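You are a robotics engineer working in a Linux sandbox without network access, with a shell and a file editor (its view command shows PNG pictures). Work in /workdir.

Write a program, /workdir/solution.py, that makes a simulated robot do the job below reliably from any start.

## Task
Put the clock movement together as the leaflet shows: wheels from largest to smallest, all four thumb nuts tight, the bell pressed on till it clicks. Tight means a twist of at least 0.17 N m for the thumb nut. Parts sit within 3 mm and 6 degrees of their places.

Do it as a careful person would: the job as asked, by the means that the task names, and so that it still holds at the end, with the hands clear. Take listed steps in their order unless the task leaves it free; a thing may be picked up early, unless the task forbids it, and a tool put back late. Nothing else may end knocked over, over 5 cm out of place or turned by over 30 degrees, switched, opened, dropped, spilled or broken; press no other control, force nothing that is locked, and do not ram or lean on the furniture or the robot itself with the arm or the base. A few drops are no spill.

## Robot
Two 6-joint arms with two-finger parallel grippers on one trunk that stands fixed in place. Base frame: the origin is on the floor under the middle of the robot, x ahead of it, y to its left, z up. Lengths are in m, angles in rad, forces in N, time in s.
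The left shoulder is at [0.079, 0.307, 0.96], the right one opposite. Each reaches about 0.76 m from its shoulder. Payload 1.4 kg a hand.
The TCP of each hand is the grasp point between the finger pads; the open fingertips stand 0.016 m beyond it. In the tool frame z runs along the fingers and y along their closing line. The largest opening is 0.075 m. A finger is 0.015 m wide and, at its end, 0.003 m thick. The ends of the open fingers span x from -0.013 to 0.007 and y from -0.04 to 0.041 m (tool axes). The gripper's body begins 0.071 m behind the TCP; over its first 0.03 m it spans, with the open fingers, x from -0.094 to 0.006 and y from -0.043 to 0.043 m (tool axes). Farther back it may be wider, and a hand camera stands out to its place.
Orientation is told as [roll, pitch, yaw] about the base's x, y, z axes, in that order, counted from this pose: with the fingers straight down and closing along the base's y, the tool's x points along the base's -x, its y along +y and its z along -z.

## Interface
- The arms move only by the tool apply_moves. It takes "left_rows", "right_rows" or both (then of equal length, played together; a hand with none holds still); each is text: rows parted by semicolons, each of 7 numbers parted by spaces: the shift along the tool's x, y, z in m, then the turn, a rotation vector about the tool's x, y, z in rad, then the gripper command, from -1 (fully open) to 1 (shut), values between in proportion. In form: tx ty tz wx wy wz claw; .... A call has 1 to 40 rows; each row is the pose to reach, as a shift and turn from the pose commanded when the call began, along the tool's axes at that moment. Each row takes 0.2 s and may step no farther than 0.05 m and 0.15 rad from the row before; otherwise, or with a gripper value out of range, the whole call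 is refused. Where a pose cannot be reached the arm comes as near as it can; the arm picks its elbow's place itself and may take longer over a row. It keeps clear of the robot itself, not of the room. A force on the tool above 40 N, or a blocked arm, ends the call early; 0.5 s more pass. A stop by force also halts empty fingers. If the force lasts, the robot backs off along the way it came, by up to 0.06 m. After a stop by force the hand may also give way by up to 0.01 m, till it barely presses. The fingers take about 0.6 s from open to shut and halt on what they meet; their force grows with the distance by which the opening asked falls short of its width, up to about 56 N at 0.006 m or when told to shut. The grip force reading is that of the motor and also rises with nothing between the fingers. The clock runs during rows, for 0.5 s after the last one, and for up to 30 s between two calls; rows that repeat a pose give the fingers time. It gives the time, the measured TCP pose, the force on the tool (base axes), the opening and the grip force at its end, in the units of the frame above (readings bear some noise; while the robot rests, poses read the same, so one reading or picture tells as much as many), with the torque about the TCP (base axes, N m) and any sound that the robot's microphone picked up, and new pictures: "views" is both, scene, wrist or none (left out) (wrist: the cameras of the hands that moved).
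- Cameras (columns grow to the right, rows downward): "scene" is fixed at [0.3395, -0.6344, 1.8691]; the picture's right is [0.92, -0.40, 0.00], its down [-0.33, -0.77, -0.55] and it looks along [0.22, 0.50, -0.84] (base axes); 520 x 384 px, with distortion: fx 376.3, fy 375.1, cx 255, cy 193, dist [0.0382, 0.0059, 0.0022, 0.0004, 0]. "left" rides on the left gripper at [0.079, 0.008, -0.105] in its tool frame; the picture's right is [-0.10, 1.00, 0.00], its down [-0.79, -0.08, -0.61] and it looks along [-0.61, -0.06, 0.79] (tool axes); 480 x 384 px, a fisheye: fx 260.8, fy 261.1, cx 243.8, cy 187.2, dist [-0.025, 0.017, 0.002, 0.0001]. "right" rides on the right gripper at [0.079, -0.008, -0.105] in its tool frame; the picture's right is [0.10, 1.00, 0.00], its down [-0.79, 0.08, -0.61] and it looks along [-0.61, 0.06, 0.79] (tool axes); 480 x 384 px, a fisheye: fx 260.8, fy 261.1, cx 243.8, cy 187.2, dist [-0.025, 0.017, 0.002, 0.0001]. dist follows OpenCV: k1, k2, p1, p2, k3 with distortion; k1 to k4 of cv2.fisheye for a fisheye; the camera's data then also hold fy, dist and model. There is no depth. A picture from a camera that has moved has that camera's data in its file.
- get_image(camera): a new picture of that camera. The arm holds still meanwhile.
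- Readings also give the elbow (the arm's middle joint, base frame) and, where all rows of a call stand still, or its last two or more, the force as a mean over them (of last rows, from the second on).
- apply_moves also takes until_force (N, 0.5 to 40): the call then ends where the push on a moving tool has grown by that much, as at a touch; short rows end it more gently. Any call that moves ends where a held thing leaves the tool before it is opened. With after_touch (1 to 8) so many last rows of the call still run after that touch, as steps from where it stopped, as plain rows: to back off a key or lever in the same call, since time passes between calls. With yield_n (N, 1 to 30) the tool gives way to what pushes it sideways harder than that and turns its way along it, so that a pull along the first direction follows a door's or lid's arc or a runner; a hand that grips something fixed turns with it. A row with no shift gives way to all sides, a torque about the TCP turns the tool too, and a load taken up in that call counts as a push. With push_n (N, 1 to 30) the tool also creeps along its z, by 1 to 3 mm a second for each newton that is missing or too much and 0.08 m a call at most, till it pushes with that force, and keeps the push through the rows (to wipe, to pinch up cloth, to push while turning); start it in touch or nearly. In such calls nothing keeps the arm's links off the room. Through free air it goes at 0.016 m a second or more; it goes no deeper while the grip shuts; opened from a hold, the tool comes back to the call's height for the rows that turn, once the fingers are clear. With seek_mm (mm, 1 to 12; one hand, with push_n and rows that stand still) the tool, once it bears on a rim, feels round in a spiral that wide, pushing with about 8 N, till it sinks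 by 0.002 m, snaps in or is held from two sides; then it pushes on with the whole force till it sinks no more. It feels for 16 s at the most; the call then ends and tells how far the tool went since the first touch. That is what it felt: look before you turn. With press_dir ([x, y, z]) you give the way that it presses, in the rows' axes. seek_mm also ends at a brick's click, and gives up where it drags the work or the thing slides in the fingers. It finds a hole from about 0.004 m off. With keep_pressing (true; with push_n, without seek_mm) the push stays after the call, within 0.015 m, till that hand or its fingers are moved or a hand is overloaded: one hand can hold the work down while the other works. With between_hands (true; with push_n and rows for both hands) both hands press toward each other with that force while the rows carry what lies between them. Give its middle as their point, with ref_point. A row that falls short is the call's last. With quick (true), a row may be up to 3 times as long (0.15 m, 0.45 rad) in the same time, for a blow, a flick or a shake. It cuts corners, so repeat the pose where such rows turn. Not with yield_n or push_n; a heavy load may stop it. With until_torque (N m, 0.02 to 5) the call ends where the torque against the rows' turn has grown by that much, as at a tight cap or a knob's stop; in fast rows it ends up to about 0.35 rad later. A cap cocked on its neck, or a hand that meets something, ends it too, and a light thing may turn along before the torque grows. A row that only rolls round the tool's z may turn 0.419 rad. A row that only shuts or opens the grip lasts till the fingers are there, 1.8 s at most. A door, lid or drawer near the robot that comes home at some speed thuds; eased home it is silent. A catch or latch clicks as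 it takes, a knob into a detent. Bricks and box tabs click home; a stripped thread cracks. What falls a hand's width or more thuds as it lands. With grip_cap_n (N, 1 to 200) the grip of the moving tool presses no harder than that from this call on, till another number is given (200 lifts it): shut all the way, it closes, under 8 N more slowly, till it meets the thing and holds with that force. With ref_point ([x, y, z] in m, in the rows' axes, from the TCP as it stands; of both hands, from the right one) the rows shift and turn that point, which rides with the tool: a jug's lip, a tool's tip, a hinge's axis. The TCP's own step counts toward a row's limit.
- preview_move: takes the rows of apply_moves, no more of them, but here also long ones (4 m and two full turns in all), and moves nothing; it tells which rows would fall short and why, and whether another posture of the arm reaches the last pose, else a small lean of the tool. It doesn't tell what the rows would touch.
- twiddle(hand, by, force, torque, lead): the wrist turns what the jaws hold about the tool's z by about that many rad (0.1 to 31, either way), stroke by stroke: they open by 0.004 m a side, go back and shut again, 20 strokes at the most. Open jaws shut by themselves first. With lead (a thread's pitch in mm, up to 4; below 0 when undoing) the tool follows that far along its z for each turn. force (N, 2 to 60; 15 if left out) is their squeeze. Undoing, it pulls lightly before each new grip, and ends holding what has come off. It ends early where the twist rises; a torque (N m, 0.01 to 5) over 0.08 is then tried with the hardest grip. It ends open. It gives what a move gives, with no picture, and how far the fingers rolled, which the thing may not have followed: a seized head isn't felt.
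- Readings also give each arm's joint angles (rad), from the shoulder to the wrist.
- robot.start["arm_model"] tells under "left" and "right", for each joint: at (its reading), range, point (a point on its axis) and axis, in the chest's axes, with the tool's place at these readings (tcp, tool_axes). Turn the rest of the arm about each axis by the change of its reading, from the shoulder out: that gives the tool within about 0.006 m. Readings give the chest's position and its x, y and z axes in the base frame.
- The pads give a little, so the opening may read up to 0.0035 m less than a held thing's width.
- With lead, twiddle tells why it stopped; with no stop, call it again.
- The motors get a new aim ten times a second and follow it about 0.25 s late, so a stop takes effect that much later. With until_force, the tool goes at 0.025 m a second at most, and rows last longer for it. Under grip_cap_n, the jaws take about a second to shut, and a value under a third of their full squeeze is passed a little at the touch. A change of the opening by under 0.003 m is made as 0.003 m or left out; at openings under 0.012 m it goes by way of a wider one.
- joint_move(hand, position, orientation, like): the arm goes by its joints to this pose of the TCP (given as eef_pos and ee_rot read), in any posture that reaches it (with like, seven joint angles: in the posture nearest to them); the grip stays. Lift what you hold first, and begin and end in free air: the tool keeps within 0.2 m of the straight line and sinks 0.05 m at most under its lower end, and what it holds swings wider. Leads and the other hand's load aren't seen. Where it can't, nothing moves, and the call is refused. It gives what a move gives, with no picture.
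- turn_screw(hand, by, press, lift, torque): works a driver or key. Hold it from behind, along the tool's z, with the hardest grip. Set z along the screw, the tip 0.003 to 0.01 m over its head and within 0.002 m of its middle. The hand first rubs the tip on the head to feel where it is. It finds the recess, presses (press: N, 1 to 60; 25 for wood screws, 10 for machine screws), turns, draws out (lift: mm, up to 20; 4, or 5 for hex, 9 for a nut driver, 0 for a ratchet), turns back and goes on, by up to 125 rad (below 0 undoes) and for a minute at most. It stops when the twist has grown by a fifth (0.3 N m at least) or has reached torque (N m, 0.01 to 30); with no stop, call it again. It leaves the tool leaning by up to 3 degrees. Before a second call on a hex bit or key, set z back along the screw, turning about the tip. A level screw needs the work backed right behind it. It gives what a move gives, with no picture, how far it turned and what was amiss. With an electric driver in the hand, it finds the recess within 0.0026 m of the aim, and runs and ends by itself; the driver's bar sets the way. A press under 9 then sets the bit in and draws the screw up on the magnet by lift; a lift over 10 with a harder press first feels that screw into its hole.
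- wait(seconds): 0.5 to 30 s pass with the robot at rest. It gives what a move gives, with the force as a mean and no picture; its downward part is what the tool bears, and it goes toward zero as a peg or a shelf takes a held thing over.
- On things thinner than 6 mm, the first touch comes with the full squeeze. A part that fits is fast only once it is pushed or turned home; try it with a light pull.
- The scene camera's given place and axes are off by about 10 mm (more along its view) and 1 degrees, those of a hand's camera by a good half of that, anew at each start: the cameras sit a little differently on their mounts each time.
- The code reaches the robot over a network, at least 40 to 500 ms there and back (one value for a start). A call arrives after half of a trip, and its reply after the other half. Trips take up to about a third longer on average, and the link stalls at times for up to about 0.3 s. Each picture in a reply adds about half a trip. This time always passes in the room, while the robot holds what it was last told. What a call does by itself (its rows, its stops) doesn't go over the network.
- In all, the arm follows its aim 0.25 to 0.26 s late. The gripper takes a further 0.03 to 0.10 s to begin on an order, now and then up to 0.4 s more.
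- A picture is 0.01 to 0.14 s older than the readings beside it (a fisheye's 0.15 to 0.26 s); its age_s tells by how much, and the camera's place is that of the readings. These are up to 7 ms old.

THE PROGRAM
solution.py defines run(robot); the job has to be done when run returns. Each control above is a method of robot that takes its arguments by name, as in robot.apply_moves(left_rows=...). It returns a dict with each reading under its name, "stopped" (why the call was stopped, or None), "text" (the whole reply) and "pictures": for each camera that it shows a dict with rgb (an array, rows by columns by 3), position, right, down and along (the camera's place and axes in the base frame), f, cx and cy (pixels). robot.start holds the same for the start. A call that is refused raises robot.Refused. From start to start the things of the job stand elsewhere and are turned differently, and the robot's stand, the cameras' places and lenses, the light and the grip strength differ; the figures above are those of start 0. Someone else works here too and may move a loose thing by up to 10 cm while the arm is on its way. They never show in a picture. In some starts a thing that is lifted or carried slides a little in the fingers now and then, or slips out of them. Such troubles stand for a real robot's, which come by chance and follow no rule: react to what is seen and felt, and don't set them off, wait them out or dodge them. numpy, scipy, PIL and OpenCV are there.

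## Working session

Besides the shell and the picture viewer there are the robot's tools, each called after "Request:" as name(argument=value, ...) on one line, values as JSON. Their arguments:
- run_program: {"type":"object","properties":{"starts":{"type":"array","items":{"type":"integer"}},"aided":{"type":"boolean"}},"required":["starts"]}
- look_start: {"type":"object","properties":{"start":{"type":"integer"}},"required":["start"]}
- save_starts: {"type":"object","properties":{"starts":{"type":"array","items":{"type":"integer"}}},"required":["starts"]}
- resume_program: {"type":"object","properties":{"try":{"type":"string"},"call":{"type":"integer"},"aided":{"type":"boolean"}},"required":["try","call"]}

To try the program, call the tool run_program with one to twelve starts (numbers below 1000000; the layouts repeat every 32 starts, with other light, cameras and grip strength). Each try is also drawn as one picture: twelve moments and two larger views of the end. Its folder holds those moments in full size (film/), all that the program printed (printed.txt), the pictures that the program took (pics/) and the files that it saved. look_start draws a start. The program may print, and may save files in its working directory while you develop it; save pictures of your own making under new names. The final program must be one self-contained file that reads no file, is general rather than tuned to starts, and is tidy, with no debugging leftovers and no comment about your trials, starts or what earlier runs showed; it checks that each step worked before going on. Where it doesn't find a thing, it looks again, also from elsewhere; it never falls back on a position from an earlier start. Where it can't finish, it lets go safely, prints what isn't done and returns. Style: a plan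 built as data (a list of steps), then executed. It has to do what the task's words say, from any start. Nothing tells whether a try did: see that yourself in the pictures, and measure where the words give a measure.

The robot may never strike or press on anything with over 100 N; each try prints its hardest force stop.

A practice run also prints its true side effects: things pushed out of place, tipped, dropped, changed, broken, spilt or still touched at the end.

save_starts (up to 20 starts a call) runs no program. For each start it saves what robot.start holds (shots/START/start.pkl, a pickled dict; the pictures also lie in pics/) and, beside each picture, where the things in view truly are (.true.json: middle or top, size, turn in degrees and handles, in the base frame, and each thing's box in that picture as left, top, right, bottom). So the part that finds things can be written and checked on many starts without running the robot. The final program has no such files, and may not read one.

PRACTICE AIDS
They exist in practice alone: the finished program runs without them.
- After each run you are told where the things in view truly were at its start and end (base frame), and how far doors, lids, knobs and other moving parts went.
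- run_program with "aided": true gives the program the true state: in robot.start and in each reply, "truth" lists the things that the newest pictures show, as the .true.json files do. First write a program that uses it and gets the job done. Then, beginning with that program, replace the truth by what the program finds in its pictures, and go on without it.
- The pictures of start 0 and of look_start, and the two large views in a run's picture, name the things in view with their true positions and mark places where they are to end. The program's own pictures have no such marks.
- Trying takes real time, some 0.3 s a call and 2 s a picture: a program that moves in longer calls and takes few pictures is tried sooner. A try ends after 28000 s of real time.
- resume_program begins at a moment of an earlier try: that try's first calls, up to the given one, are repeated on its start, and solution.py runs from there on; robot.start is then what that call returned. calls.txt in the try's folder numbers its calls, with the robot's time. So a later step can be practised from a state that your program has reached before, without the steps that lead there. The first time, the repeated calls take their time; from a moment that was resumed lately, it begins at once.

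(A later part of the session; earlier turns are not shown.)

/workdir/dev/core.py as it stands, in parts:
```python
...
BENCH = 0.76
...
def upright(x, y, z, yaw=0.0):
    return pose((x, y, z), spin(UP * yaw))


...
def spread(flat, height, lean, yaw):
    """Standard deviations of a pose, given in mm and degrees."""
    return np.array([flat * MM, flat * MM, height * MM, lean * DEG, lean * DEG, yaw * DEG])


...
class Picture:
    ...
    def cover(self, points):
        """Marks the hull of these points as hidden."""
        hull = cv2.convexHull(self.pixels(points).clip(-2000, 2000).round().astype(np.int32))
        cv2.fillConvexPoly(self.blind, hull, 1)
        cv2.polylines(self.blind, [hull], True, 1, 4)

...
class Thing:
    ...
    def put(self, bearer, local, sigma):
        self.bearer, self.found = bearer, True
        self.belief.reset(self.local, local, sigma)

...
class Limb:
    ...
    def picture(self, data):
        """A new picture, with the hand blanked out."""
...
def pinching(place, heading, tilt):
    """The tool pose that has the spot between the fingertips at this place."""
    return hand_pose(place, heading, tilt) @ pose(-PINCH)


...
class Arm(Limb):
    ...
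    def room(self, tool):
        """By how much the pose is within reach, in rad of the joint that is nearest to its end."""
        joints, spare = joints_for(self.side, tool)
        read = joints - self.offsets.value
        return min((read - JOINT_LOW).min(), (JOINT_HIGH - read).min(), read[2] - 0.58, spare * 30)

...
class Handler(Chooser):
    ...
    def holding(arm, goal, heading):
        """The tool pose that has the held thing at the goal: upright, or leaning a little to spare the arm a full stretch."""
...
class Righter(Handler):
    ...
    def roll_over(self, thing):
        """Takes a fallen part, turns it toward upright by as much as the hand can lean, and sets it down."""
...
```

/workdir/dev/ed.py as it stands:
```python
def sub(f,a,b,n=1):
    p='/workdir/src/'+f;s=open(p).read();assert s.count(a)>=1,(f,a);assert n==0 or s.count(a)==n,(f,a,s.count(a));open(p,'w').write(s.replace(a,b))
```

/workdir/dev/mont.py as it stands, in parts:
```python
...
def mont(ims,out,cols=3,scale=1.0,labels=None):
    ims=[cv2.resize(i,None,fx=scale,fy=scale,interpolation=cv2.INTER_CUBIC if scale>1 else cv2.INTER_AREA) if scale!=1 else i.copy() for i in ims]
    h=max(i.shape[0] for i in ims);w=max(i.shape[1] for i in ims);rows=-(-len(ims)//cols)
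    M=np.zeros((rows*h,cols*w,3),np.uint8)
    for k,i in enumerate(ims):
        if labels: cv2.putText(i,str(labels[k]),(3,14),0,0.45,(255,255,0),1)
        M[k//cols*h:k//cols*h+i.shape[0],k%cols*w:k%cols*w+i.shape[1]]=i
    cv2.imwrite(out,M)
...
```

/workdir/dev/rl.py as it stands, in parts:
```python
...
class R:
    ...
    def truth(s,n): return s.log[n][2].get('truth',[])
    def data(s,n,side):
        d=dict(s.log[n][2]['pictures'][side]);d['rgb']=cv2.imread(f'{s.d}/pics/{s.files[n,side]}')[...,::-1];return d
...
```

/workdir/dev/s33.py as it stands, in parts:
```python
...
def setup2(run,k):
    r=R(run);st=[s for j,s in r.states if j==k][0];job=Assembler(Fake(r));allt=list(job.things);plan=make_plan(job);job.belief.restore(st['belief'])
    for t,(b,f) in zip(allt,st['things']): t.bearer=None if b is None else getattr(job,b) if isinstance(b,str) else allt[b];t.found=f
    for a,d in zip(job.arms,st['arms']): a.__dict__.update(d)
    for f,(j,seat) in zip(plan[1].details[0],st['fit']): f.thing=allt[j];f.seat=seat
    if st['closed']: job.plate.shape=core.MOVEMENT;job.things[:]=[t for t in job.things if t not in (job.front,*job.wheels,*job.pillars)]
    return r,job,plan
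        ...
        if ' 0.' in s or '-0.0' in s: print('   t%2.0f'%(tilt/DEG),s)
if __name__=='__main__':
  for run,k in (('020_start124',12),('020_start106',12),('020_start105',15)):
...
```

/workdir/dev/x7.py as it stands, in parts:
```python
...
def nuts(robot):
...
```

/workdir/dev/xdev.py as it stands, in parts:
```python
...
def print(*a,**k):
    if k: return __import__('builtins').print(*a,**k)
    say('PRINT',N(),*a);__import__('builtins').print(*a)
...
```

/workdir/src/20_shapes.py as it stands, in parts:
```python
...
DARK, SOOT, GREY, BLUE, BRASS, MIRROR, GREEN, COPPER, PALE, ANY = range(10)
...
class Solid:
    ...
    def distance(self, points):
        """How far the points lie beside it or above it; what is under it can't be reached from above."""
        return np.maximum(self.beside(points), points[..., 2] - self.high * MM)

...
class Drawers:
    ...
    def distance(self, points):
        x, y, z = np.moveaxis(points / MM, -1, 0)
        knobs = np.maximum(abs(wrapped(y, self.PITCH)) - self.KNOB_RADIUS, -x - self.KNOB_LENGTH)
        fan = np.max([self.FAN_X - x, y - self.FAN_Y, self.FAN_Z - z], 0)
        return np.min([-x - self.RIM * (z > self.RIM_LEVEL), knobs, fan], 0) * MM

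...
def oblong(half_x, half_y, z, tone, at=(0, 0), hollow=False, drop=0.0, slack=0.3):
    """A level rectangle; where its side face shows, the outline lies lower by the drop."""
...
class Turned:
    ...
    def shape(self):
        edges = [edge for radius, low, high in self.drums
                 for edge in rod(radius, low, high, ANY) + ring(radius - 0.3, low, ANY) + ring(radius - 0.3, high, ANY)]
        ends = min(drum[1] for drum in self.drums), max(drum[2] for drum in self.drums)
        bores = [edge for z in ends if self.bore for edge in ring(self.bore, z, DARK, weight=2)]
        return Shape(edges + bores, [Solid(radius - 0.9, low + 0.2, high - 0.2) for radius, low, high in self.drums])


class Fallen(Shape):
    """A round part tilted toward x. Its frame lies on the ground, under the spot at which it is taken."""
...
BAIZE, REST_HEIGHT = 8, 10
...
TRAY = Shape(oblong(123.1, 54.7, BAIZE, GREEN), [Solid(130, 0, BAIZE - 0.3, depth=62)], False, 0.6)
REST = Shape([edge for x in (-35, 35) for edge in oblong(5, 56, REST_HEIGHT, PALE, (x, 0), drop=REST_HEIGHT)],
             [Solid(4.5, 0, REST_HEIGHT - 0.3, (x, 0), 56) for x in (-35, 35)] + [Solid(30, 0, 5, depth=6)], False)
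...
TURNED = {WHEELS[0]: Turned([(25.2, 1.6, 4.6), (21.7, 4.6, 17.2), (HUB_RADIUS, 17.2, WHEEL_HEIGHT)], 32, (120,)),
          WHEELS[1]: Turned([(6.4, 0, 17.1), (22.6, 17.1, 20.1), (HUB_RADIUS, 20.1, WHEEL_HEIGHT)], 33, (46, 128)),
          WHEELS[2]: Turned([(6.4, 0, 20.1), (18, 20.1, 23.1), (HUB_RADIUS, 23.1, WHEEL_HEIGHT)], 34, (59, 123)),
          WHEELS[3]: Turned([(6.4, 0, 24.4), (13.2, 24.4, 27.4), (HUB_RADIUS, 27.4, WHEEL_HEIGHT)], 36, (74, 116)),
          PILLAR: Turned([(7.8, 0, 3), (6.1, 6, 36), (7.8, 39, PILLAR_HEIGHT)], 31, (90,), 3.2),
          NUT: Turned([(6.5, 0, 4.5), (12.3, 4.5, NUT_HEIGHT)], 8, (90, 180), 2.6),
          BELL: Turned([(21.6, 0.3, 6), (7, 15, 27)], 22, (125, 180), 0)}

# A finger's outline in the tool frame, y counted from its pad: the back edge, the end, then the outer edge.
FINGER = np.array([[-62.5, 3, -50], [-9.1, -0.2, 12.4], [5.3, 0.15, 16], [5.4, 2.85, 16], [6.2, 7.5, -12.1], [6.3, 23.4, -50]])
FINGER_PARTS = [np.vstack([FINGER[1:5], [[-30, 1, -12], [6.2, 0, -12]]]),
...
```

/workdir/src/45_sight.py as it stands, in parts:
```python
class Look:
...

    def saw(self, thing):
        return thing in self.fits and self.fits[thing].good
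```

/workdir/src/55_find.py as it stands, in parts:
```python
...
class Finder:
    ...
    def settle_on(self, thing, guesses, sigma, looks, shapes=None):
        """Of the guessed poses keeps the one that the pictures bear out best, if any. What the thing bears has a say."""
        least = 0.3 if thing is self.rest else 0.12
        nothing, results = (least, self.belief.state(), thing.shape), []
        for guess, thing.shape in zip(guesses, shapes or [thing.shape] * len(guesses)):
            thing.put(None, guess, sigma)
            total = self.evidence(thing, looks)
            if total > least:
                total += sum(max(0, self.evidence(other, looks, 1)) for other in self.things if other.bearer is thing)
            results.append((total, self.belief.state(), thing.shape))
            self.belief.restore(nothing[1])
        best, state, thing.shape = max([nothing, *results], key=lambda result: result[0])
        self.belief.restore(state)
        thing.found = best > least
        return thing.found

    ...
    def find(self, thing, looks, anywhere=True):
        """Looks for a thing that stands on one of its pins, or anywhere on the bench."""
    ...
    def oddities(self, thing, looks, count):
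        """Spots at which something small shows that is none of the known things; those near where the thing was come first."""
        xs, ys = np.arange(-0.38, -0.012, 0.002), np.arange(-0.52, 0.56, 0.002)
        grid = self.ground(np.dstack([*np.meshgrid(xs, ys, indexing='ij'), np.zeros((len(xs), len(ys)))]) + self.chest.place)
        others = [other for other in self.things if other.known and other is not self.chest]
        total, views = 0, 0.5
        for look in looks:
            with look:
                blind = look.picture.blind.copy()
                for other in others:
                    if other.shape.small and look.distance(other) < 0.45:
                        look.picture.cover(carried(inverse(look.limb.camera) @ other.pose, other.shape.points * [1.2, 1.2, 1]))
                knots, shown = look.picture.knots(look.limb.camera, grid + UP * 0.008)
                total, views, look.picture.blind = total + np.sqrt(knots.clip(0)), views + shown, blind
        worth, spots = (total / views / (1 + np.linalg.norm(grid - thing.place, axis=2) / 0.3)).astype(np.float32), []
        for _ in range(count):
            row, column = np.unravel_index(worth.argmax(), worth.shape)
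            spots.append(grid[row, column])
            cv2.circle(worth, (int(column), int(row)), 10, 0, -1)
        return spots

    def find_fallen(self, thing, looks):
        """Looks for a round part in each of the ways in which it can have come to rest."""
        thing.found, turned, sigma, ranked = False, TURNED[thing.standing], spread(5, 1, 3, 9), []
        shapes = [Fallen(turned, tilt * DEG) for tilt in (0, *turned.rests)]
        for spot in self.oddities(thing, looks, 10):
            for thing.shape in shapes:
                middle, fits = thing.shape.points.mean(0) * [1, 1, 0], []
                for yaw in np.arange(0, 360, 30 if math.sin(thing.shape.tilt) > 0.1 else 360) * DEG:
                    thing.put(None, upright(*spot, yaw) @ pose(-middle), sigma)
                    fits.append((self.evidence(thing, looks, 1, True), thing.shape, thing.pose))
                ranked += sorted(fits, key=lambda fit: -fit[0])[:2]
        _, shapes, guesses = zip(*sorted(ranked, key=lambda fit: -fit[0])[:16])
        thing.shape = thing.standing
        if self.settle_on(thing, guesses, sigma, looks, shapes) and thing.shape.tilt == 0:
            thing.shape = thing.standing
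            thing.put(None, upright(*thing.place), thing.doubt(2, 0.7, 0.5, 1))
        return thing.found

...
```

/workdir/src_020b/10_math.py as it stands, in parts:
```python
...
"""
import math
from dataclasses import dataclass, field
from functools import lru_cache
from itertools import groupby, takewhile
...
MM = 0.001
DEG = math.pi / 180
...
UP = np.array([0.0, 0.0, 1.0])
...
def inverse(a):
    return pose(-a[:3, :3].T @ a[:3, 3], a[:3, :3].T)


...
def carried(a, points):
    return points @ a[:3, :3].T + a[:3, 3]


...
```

```bash
cd /workdir/dev; python - <<'E'
from s33 import *
r=R('020_start125');ims=[r.data(i,list(r.log[i][2]['pictures'])[0])['rgb'][...,::-1] for i in (488,489,490)]
r=R('020_start114');ims+=[r.data(i,list(r.log[i][2]['pictures'])[0])['rgb'][...,::-1] for i in (1072,1073,1074)]
mont(ims,'../tmp/m.png',3)
for t in R('020_start125').truth(489): print(t['name'],t.get('centre'),t.get('yaw'),t.get('size'))
E
```

```text
clock back plate [0.577, 0.147, 0.803] -102.0 [0.164, 0.12, 0.087]
spring barrel [0.583, 0.183, 0.811] -80.0 [0.052, 0.049, 0.04]
large wheel [0.589, 0.149, 0.811] -153.0 [0.045, 0.043, 0.04]
middle wheel [0.564, 0.131, 0.811] -34.0 [0.037, 0.035, 0.04]
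small wheel [0.576, 0.107, 0.811] -97.0 [0.029, 0.028, 0.04]
blued pillar [0.526, 0.096, 0.812] -107.0 [0.016, 0.016, 0.042]
blued pillar [0.551, 0.214, 0.812] -80.0 [0.016, 0.016, 0.042]
blued pillar [0.605, 0.08, 0.812] -79.0 [0.016, 0.016, 0.042]
blued pillar [0.629, 0.198, 0.812] -71.0 [0.016, 0.016, 0.042]
clock front plate [0.578, 0.148, 0.849] -102.0 [0.144, 0.102, 0.033]
thumb nut [0.394, -0.258, 0.767] -16.0 [0.025, 0.025, 0.014]
thumb nut [0.47, -0.038, 0.767] -173.0 [0.025, 0.025, 0.014]
thumb nut [0.436, -0.332, 0.767] -56.0 [0.025, 0.025, 0.014]
thumb nut [0.388, -0.357, 0.767] -82.0 [0.025, 0.025, 0.014]
copper bell [0.538, -0.139, 0.774] 6.0 [0.044, 0.042, 0.028]
plate rest [0.432, -0.135, 0.765] -85.0 [0.08, 0.112, 0.01]
```

View /workdir/tmp/m.png

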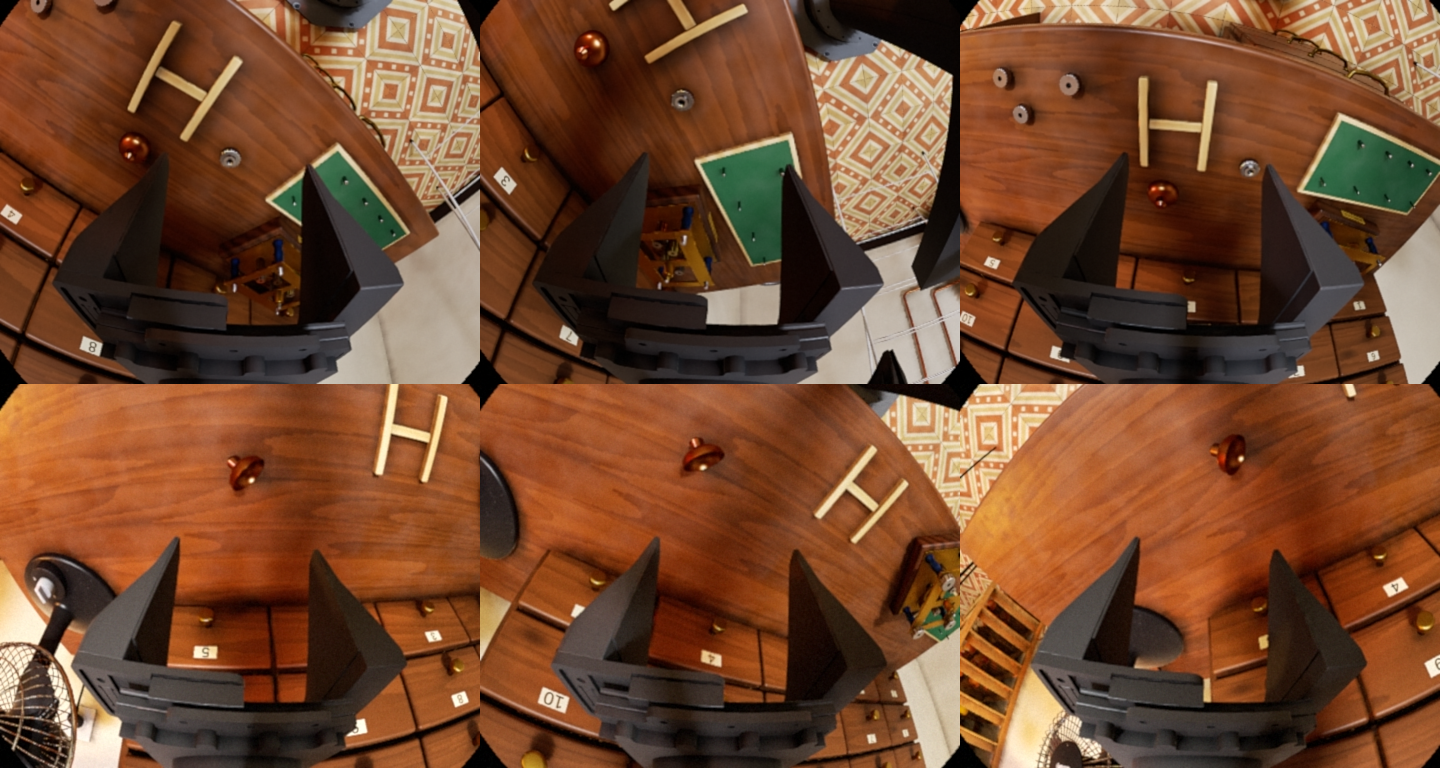

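```bash
cd /workdir/dev; python - <<'E'
from ed import sub
sub('10_math.py','import math\n','import math\nfrom copy import copy\n')
sub('20_shapes.py','''# A finger's outline in the tool frame''','''

def bar(half_x, half_y, high, at):
    return np.vstack([oblong(half_x + 3, half_y + 3, z, ANY, at)[0].points for z in (0, high)]) * MM


# Pale bars, whose edges are easily taken for those of a fallen part.
BARS = {REST: [bar(5, 56, REST_HEIGHT, (x, 0)) for x in (-35, 35)] + [bar(30, 6, REST_HEIGHT, (0, 0))],
        TRAY: [bar(130, 3, BAIZE, (0, y)) for y in (-58.5, 58.5)] + [bar(3, 62, BAIZE, (x, 0)) for x in (-127, 127)]}

# A finger's outline in the tool frame''')
sub('20_shapes.py','''(125, 180), 0)}


''','''(125, 180), 0)}


''')
sub('45_sight.py','''    def saw(self, thing):''','''    def unexplained(self):
        """A copy in which the known small things and the bars of the large ones are hidden."""
        look = copy(self)
        look.picture = copy(self.picture)
        look.picture.blind = self.picture.blind.copy()
        with look:
            for thing in self.things:
                if thing.known and look.distance(thing) < 0.45:
                    for points in BARS.get(thing.shape, [thing.shape.points * [1.2, 1.2, 1]] * thing.shape.small):
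                        look.picture.cover(carried(inverse(self.limb.camera) @ thing.pose, points))
        return look

    def saw(self, thing):''')
sub('55_find.py','''        others = [other for other in self.things if other.known and other is not self.chest]
        total, views = 0, 0.5
        for look in looks:
            with look:
                blind = look.picture.blind.copy()
                for other in others:
                    if other.shape.small and look.distance(other) < 0.45:
                        look.picture.cover(carried(inverse(look.limb.camera) @ other.pose, other.shape.points * [1.2, 1.2, 1]))
                knots, shown = look.picture.knots(look.limb.camera, grid + UP * 0.008)
                total, views, look.picture.blind = total + np.sqrt(knots.clip(0)), views + shown, blind
''','''        total, views = 0, 0.5
        for look in looks:
            with look:
                knots, shown = look.picture.knots(look.limb.camera, grid + UP * 0.008)
                total, views = total + np.sqrt(knots.clip(0)), views + shown
''')
sub('55_find.py','''Spots at which something small shows that is none of the known things; those''','''Spots at which something small shows; those''')
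sub('55_find.py','''        shapes = [Fallen(turned, tilt * DEG) for tilt in (0, *turned.rests)]
''','''        self.rest.found |= self.find(self.rest, looks)
        looks, shapes = [look.unexplained() for look in looks], [Fallen(turned, tilt * DEG) for tilt in (0, *turned.rests)]
''')
E
grep -n "rest.found |=" ../src/55_find.py; sed -n 255,275p ../src/20_shapes.py | cut -c1-120; ./build.sh; ./par.sh s51.py 125 114 125b | grep -v "  true"
```

```text
126:        self.rest.found |= self.find(self.rest, looks)
    BACK_PLATE.solids + stacked(FRONT_PLATE, 0, 0, FRONT_SEAT) + [Solid(5.2, PLATE_TOP, FRONT_SEAT, at) for at in STUDS]
    + [solid for shape, at in zip(WHEELS, PINS) for solid in stacked(shape, *at, PLATE_TOP)], False, 0.42)
TURNED = {WHEELS[0]: Turned([(25.2, 1.6, 4.6), (21.7, 4.6, 17.2), (HUB_RADIUS, 17.2, WHEEL_HEIGHT)], 32, (120,)),
          WHEELS[1]: Turned([(6.4, 0, 17.1), (22.6, 17.1, 20.1), (HUB_RADIUS, 20.1, WHEEL_HEIGHT)], 33, (46, 128)),
          WHEELS[2]: Turned([(6.4, 0, 20.1), (18, 20.1, 23.1), (HUB_RADIUS, 23.1, WHEEL_HEIGHT)], 34, (59, 123)),
          WHEELS[3]: Turned([(6.4, 0, 24.4), (13.2, 24.4, 27.4), (HUB_RADIUS, 27.4, WHEEL_HEIGHT)], 36, (74, 116)),
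          PILLAR: Turned([(7.8, 0, 3), (6.1, 6, 36), (7.8, 39, PILLAR_HEIGHT)], 31, (90,), 3.2),
          NUT: Turned([(6.5, 0, 4.5), (12.3, 4.5, NUT_HEIGHT)], 8, (90, 180), 2.6),
          BELL: Turned([(21.6, 0.3, 6), (7, 15, 27)], 22, (125, 180), 0)}



def bar(half_x, half_y, high, at):
    return np.vstack([oblong(half_x + 3, half_y + 3, z, ANY, at)[0].points for z in (0, high)]) * MM


# Pale bars, whose edges are easily taken for those of a fallen part.
BARS = {REST: [bar(5, 56, REST_HEIGHT, (x, 0)) for x in (-35, 35)] + [bar(30, 6, REST_HEIGHT, (0, 0))],
        TRAY: [bar(130, 3, BAIZE, (0, y)) for y in (-58.5, 58.5)] + [bar(3, 62, BAIZE, (x, 0)) for x in (-127, 127)]}

# A finger's outline in the tool frame, y counted from its pad: the back edge, the end, then the outer edge.
020_start125 3 True thumb nut [460.7 -32.6 760.1] tilt 180.0 yaw 0.5303397001867782 t8
   0.60 [460.7 -32.6 760.1] 180 1
   0.22 [462.  -32.  759.9] 0 5
   0.19 [512.5  90.4 835.9] 90 -34
   0.15 [ 315.8 -303.6  760.4] 90 -174
   0.15 [ 316.5 -317.2  759.6] 90 -174
   0.12 [ 314.2 -151.7  760. ] 90 -44
   0.12 [ 315.2 -117.   759.8] 90 -44
   0.12 [ 309.1 -328.   760.3] 90 -172
020_start125 3 True thumb nut [433.9  31.8 760.2] tilt 180.0 yaw 3.6961034052223787 t7
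   0.70 [433.9  31.8 760.2] 180 4
   0.03 [521.8 107.5 836. ] 90 89
   0.00 [435.1  27.  760. ] 90 120
   0.00 [434.7  26.6 760. ] 90 150
   0.00 [ 320.7 -144.   760. ] 90 0
   -0.01 [ 377.6 -162.   760. ] 180 0
   -0.04 [367.6 -97.  760. ] 90 -90
   -0.04 [ 483.1 -156.9  760. ] 90 -120
020_start114 3 True bell [ 431.6 -346.9  758. ] tilt 125.00000000000001 yaw -122.79851881862217 t16
   0.44 [ 431.6 -346.9  758. ] 125 -123
   0.43 [ 430.8 -347.6  758.1] 125 -123
   0.41 [ 430.3 -346.4  758. ] 125 -123
   0.40 [ 430.7 -347.6  758.1] 125 -125
   0.00 [389.   72.8 844.8] None -140
   -0.16 [ 467.4 -336.9  760. ] 125 30
   -0.17 [ 424.1 -322.3  760. ] 180 0
   -0.18 [ 449.5 -316.9  760. ] 125 60
```

```bash
cd /workdir/dev; python - <<'E'
from ed import sub
sub('20_shapes.py','''0)}



def bar''','''0)}


def bar''')
sub('55_find.py','np.arange(-0.38, -0.012, 0.002)','np.arange(-0.35, -0.012, 0.002)')
sub('55_find.py','least = 0.3 if thing is self.rest else 0.12','least = 0.3 if thing is self.rest else 0.2 if shapes else 0.12')
E
./build.sh; cat > s52.py <<'E'
"""mock planning of roll_over"""
import sys,time
from s33 import *
class Stop(Exception): pass
def mock(job,th):
    out={}
    def pick(t,s): out['s']=s;t.put(s.arm,inverse(pinching(t.place+UP*t.pinch,s.take,s.tilt))@t.pose,spread(1,1,1,1));s.arm.held=t
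    def set_down(arm,goal,h):
        tool=job.holding(arm,goal,h);out['g']=goal;out['tool']=tool;out['at']=tool@th.local.value;arm.held=None
    job.pick,job.set_down=pick,set_down
    t0=time.time()
    try: job.roll_over(th)
    except Trouble as e: return str(e)
    s=out['s'];tool=out['tool'];h=math.atan2(-tool[0,1],tool[1,1]);lean=math.atan2(tool[:2,2]@[math.cos(h),math.sin(h)],-tool[2,2])
    ax=(out['at']@th.shape.lie)[:3,2]
    return '%s c%.0f take %.0f lean %.0f -> give %.0f (%.0f) lean %.0f left %.0f (%.0f) stop %s room %.2f t%.0f'%(s.arm.side,s.cost,s.take/DEG,s.tilt/DEG,s.give/DEG,h/DEG,lean/DEG,th.shape.tilt/DEG,math.acos(ax[2])/DEG,out['g'][:2,3]/MM,s.arm.room(tool),time.time()-t0)
if __name__=='__main__':
  for a in sys.argv[1:]:
    r,job,plan=setup2('020_start125',2)
    th={'n':job.nuts[0],'b':job.bell,'p':job.pillars[0],'w':job.wheels[1],'s':job.wheels[0]}[a[0]];tilt=int(a[1:])
    for place in ((.46,-.03),(.58,-.33),(.40,.42)):
      for yaw in (0,60,120,180,270) if tilt<180 else (0,):
        th.shape=Fallen(TURNED[th.standing],tilt*DEG);th.put(None,upright(*place,BENCH,yaw*DEG),spread(1,1,1,1))
        print(a,place,yaw,mock(job,th),flush=True)
E
./par.sh s52.py n180 n90 b125 p90 w128 w46 s120 b180
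```

```text
n180 (0.46, -0.03) 0 left c119 take 25 lean 45 -> give -134 (-134) lean -40 left 95 (95) stop [382.4 -10.5] room 0.47 t3
n180 (0.58, -0.33) 0 right c119 take 62 lean 45 -> give -70 (-70) lean -40 left 95 (95) stop [ 382.4 -330. ] room 0.36 t1
n180 (0.4, 0.42) 0 left c117 take 19 lean 45 -> give 80 (80) lean -40 left 95 (95) stop [412.4 394.5] room 0.26 t2
b125 (0.46, -0.03) 0 no hand can take the fallen bell
b125 (0.46, -0.03) 60 left c77 take 60 lean -25 -> give 21 (21) lean 45 left 55 (55) stop [382.4  -6.7] room 0.77 t1
b125 (0.46, -0.03) 120 right c72 take 120 lean -25 -> give 71 (71) lean 45 left 55 (55) stop [ 442.4 -261.7] room 0.76 t1
b125 (0.46, -0.03) 180 no hand can take the fallen bell
b125 (0.46, -0.03) 270 right c74 take -90 lean -30 -> give 71 (71) lean 45 left 50 (50) stop [ 442.4 -261.7] room 0.76 t1
b125 (0.58, -0.33) 0 no hand can take the fallen bell
b125 (0.58, -0.33) 60 no hand can take the fallen bell
b125 (0.58, -0.33) 120 right c62 take 120 lean -40 -> give 71 (71) lean 45 left 40 (40) stop [ 442.4 -261.7] room 0.76 t1
b125 (0.58, -0.33) 180 no hand can take the fallen bell
b125 (0.58, -0.33) 270 no hand can take the fallen bell
b125 (0.4, 0.42) 0 left c70 take 0 lean -25 -> give -51 (-51) lean 45 left 55 (55) stop [442.4 398.3] room 0.77 t1
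b125 (0.4, 0.42) 60 left c67 take 60 lean -30 -> give -51 (-51) lean 45 left 50 (50) stop [442.4 398.3] room 0.77 t1
b125 (0.4, 0.42) 120 left c62 take 120 lean -40 -> give -51 (-51) lean 45 left 40 (40) stop [442.4 398.3] room 0.77 t1
b125 (0.4, 0.42) 180 no hand can take the fallen bell
b125 (0.4, 0.42) 270 left c70 take -90 lean -35 -> give -51 (-51) lean 45 left 45 (45) stop [442.4 398.3] room 0.77 t1
w128 (0.46, -0.03) 0 no hand can take the fallen large wheel
w128 (0.46, -0.03) 60 left c72 take 60 lean -35 -> give 21 (21) lean 45 left 48 (48) stop [382.4  -6.7] room 0.77 t1
w128 (0.46, -0.03) 120 right c74 take 120 lean -30 -> give 71 (71) lean 45 left 53 (53) stop [ 442.4 -261.7] room 0.76 t1
w128 (0.46, -0.03) 180 no hand can take the fallen large wheel
w128 (0.46, -0.03) 270 right c76 take -90 lean -30 -> give 71 (71) lean 45 left 53 (53) stop [ 442.4 -261.7] room 0.76 t1
w128 (0.58, -0.33) 0 no hand can take the fallen large wheel
w128 (0.58, -0.33) 60 no hand can take the fallen large wheel
w128 (0.58, -0.33) 120 right c63 take 120 lean -40 -> give 71 (71) lean 45 left 43 (43) stop [ 442.4 -261.7] room 0.76 t1
w128 (0.58, -0.33) 180 no hand can take the fallen large wheel
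w128 (0.58, -0.33) 270 no hand can take the fallen large wheel
w128 (0.4, 0.42) 0 no hand can take the fallen large wheel
w128 (0.4, 0.42) 60 left c68 take 60 lean -30 -> give -48 (-48) lean 45 left 53 (53) stop [442.4 413.3] room 0.77 t1
w128 (0.4, 0.42) 120 left c63 take 120 lean -40 -> give -48 (-48) lean 45 left 43 (43) stop [442.4 413.3] room 0.77 t1
w128 (0.4, 0.42) 180 no hand can take the fallen large wheel
w128 (0.4, 0.42) 270 left c66 take -90 lean -35 -> give -48 (-48) lean 45 left 48 (48) stop [442.4 413.3] room 0.77 t1
s120 (0.46, -0.03) 0 no hand can take the fallen spring barrel
s120 (0.46, -0.03) 60 left c61 take 60 lean -35 -> give 21 (21) lean 45 left 40 (40) stop [382.4  -6.7] room 0.77 t1
s120 (0.46, -0.03) 120 right c64 take 120 lean -25 -> give 71 (71) lean 45 left 50 (50) stop [ 442.4 -261.7] room 0.76 t1
s120 (0.46, -0.03) 180 no hand can take the fallen spring barrel
s120 (0.46, -0.03) 270 right c65 take -90 lean -25 -> give 71 (71) lean 45 left 50 (50) stop [ 442.4 -261.7] room 0.76 t1
s120 (0.58, -0.33) 0 no hand can take the fallen spring barrel
s120 (0.58, -0.33) 60 no hand can take the fallen spring barrel
s120 (0.58, -0.33) 120 right c54 take 120 lean -40 -> give 71 (71) lean 45 left 35 (35) stop [ 442.4 -261.7] room 0.76 t1
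s120 (0.58, -0.33) 180 no hand can take the fallen spring barrel
s120 (0.58, -0.33) 270 no hand can take the fallen spring barrel
s120 (0.4, 0.42) 0 left c63 take 0 lean -25 -> give -48 (-48) lean 45 left 50 (50) stop [442.4 413.3] room 0.77 t1
s120 (0.4, 0.42) 60 left c59 take 60 lean -30 -> give -48 (-48) lean 45 left 45 (45) stop [442.4 413.3] room 0.77 t1
s120 (0.4, 0.42) 120 left c53 take 120 lean -40 -> give -48 (-48) lean 45 left 35 (35) stop [442.4 413.3] room 0.77 t1
s120 (0.4, 0.42) 180 no hand can take the fallen spring barrel
s120 (0.4, 0.42) 270 left c61 take -90 lean -30 -> give -48 (-48) lean 45 left 45 (45) stop [442.4 413.3] room 0.77 t1
n90 (0.46, -0.03) 0 right c61 take 0 lean 5 -> give 70 (70) lean 45 left 50 (50) stop [ 442.4 -265.5] room 0.76 t2
n90 (0.46, -0.03) 60 left c29 take 60 lean -35 -> give 21 (21) lean 45 left 10 (10) stop [382.4 -10.5] room 0.77 t2
n90 (0.46, -0.03) 120 right c33 take 120 lean -30 -> give 70 (70) lean 45 left 15 (15) stop [ 442.4 -265.5] room 0.76 t2
n90 (0.46, -0.03) 180 left c21 take 0 lean 45 -> give -134 (-134) lean -40 left 5 (5) stop [382.4 -10.5] room 0.49 t2
n90 (0.46, -0.03) 270 right c26 take 90 lean 40 -> give 129 (129) lean -40 left 10 (10) stop [397.4 -25.5] room 0.49 t2
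n90 (0.58, -0.33) 0 right c70 take 0 lean 15 -> give 69 (69) lean 45 left 60 (60) stop [ 442.4 -270. ] room 0.76 t1
n90 (0.58, -0.33) 60 right c72 take 60 lean 15 -> give 69 (69) lean 45 left 60 (60) stop [ 442.4 -270. ] room 0.76 t1
n90 (0.58, -0.33) 120 right c22 take -60 lean 45 -> give -70 (-70) lean -40 left 5 (5) stop [ 382.4 -330. ] room 0.37 t1
n90 (0.58, -0.33) 180 right c23 take 0 lean 40 -> give -70 (-70) lean -40 left 10 (10) stop [ 382.4 -330. ] room 0.37 t1
n90 (0.58, -0.33) 270 no hand can take the fallen thumb nut
n90 (0.4, 0.42) 0 left c32 take 0 lean -25 -> give -51 (-51) lean 45 left 20 (20) stop [442.4 394.5] room 0.77 t1
n90 (0.4, 0.42) 60 left c28 take 60 lean -30 -> give -51 (-51) lean 45 left 15 (15) stop [442.4 394.5] room 0.77 t1
n90 (0.4, 0.42) 120 left c22 take -60 lean 45 -> give 80 (80) lean -40 left 5 (5) stop [412.4 394.5] room 0.27 t1
n90 (0.4, 0.42) 180 left c20 take -0 lean 45 -> give 80 (80) lean -40 left 5 (5) stop [412.4 394.5] room 0.27 t1
n90 (0.4, 0.42) 270 left c30 take -90 lean -30 -> give -51 (-51) lean 45 left 15 (15) stop [442.4 394.5] room 0.77 t1
p90 (0.46, -0.03) 0 right c66 take 0 lean 5 -> give 71 (71) lean 45 left 50 (50) stop [ 442.4 -261.7] room 0.76 t2
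p90 (0.46, -0.03) 60 left c43 take 60 lean -25 -> give 21 (21) lean 45 left 20 (20) stop [382.4  -6.7] room 0.77 t2
p90 (0.46, -0.03) 120 right c38 take 120 lean -30 -> give 71 (71) lean 45 left 15 (15) stop [ 442.4 -261.7] room 0.76 t2
p90 (0.46, -0.03) 180 left c27 take 0 lean 45 -> give -134 (-134) lean -40 left 5 (5) stop [382.4  -6.7] room 0.45 t2
p90 (0.46, -0.03) 270 right c31 take 90 lean 40 -> give 131 (131) lean -40 left 10 (10) stop [367.4 -36.7] room 0.53 t2
p90 (0.58, -0.33) 0 right c77 take 0 lean 15 -> give 71 (71) lean 45 left 60 (60) stop [ 442.4 -261.7] room 0.76 t1
p90 (0.58, -0.33) 60 right c78 take -120 lean -10 -> give 131 (131) lean -40 left 60 (60) stop [367.4 -36.7] room 0.56 t1
p90 (0.58, -0.33) 120 right c28 take -60 lean 45 -> give 131 (131) lean -40 left 5 (5) stop [367.4 -36.7] room 0.53 t1
p90 (0.58, -0.33) 180 right c29 take 0 lean 40 -> give 131 (131) lean -40 left 10 (10) stop [367.4 -36.7] room 0.53 t1
p90 (0.58, -0.33) 270 no hand can take the fallen pillar
p90 (0.4, 0.42) 0 left c36 take 0 lean -25 -> give -51 (-51) lean 45 left 20 (20) stop [442.4 398.3] room 0.77 t1
p90 (0.4, 0.42) 60 left c33 take 60 lean -30 -> give -51 (-51) lean 45 left 15 (15) stop [442.4 398.3] room 0.77 t1
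p90 (0.4, 0.42) 120 left c28 take -60 lean 45 -> give 81 (81) lean -40 left 5 (5) stop [412.4 398.3] room 0.22 t1
p90 (0.4, 0.42) 180 left c27 take -0 lean 45 -> give 81 (81) lean -40 left 5 (5) stop [412.4 398.3] room 0.22 t1
p90 (0.4, 0.42) 270 left c31 take 90 lean 40 -> give 81 (81) lean -40 left 10 (10) stop [412.4 398.3] room 0.22 t1
w46 (0.46, -0.03) 0 right c16 take 0 lean 5 -> give -59 (-59) lean 45 left 6 (6) stop [ 442.4 -261.7] room 0.74 t2
w46 (0.46, -0.03) 60 left c9 take 60 lean -25 -> give -109 (-109) lean 20 left 1 (1) stop [382.4  -6.7] room 0.86 t2
w46 (0.46, -0.03) 120 left c7 take -60 lean 25 -> give -109 (-109) lean -20 left 1 (1) stop [382.4  -6.7] room 0.24 t2
w46 (0.46, -0.03) 180 right c7 take 0 lean 20 -> give -59 (-59) lean -25 left 1 (1) stop [ 442.4 -261.7] room 0.39 t2
w46 (0.46, -0.03) 270 right c8 take 90 lean 20 -> give -59 (-59) lean -25 left 1 (1) stop [ 442.4 -261.7] room 0.39 t2
w46 (0.58, -0.33) 0 right c26 take 0 lean 15 -> give -59 (-59) lean 45 left 16 (16) stop [ 442.4 -261.7] room 0.74 t1
w46 (0.58, -0.33) 60 right c28 take 60 lean 15 -> give -59 (-59) lean 45 left 16 (16) stop [ 442.4 -261.7] room 0.74 t1
w46 (0.58, -0.33) 120 right c8 take -60 lean 20 -> give -59 (-59) lean -25 left 1 (1) stop [ 442.4 -261.7] room 0.39 t1
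w46 (0.58, -0.33) 180 right c6 take 0 lean 20 -> give -59 (-59) lean -25 left 1 (1) stop [ 442.4 -261.7] room 0.39 t1
w46 (0.58, -0.33) 270 no hand can take the fallen large wheel
w46 (0.4, 0.42) 0 left c7 take 0 lean -20 -> give -48 (-48) lean 25 left 1 (1) stop [442.4 413.3] room 0.88 t1
w46 (0.4, 0.42) 60 left c7 take 60 lean -25 -> give -48 (-48) lean 20 left 1 (1) stop [442.4 413.3] room 0.91 t1
w46 (0.4, 0.42) 120 left c8 take -60 lean 20 -> give -48 (-48) lean -25 left 1 (1) stop [442.4 413.3] room 0.38 t1
w46 (0.4, 0.42) 180 left c7 take -0 lean 20 -> give -48 (-48) lean -25 left 1 (1) stop [442.4 413.3] room 0.38 t1
w46 (0.4, 0.42) 270 left c8 take 90 lean 20 -> give -48 (-48) lean -25 left 1 (1) stop [442.4 413.3] room 0.38 t1
b180 (0.46, -0.03) 0 no hand can take the fallen bell
b180 (0.58, -0.33) 0 no hand can take the fallen bell
b180 (0.4, 0.42) 0 no hand can take the fallen bell
```

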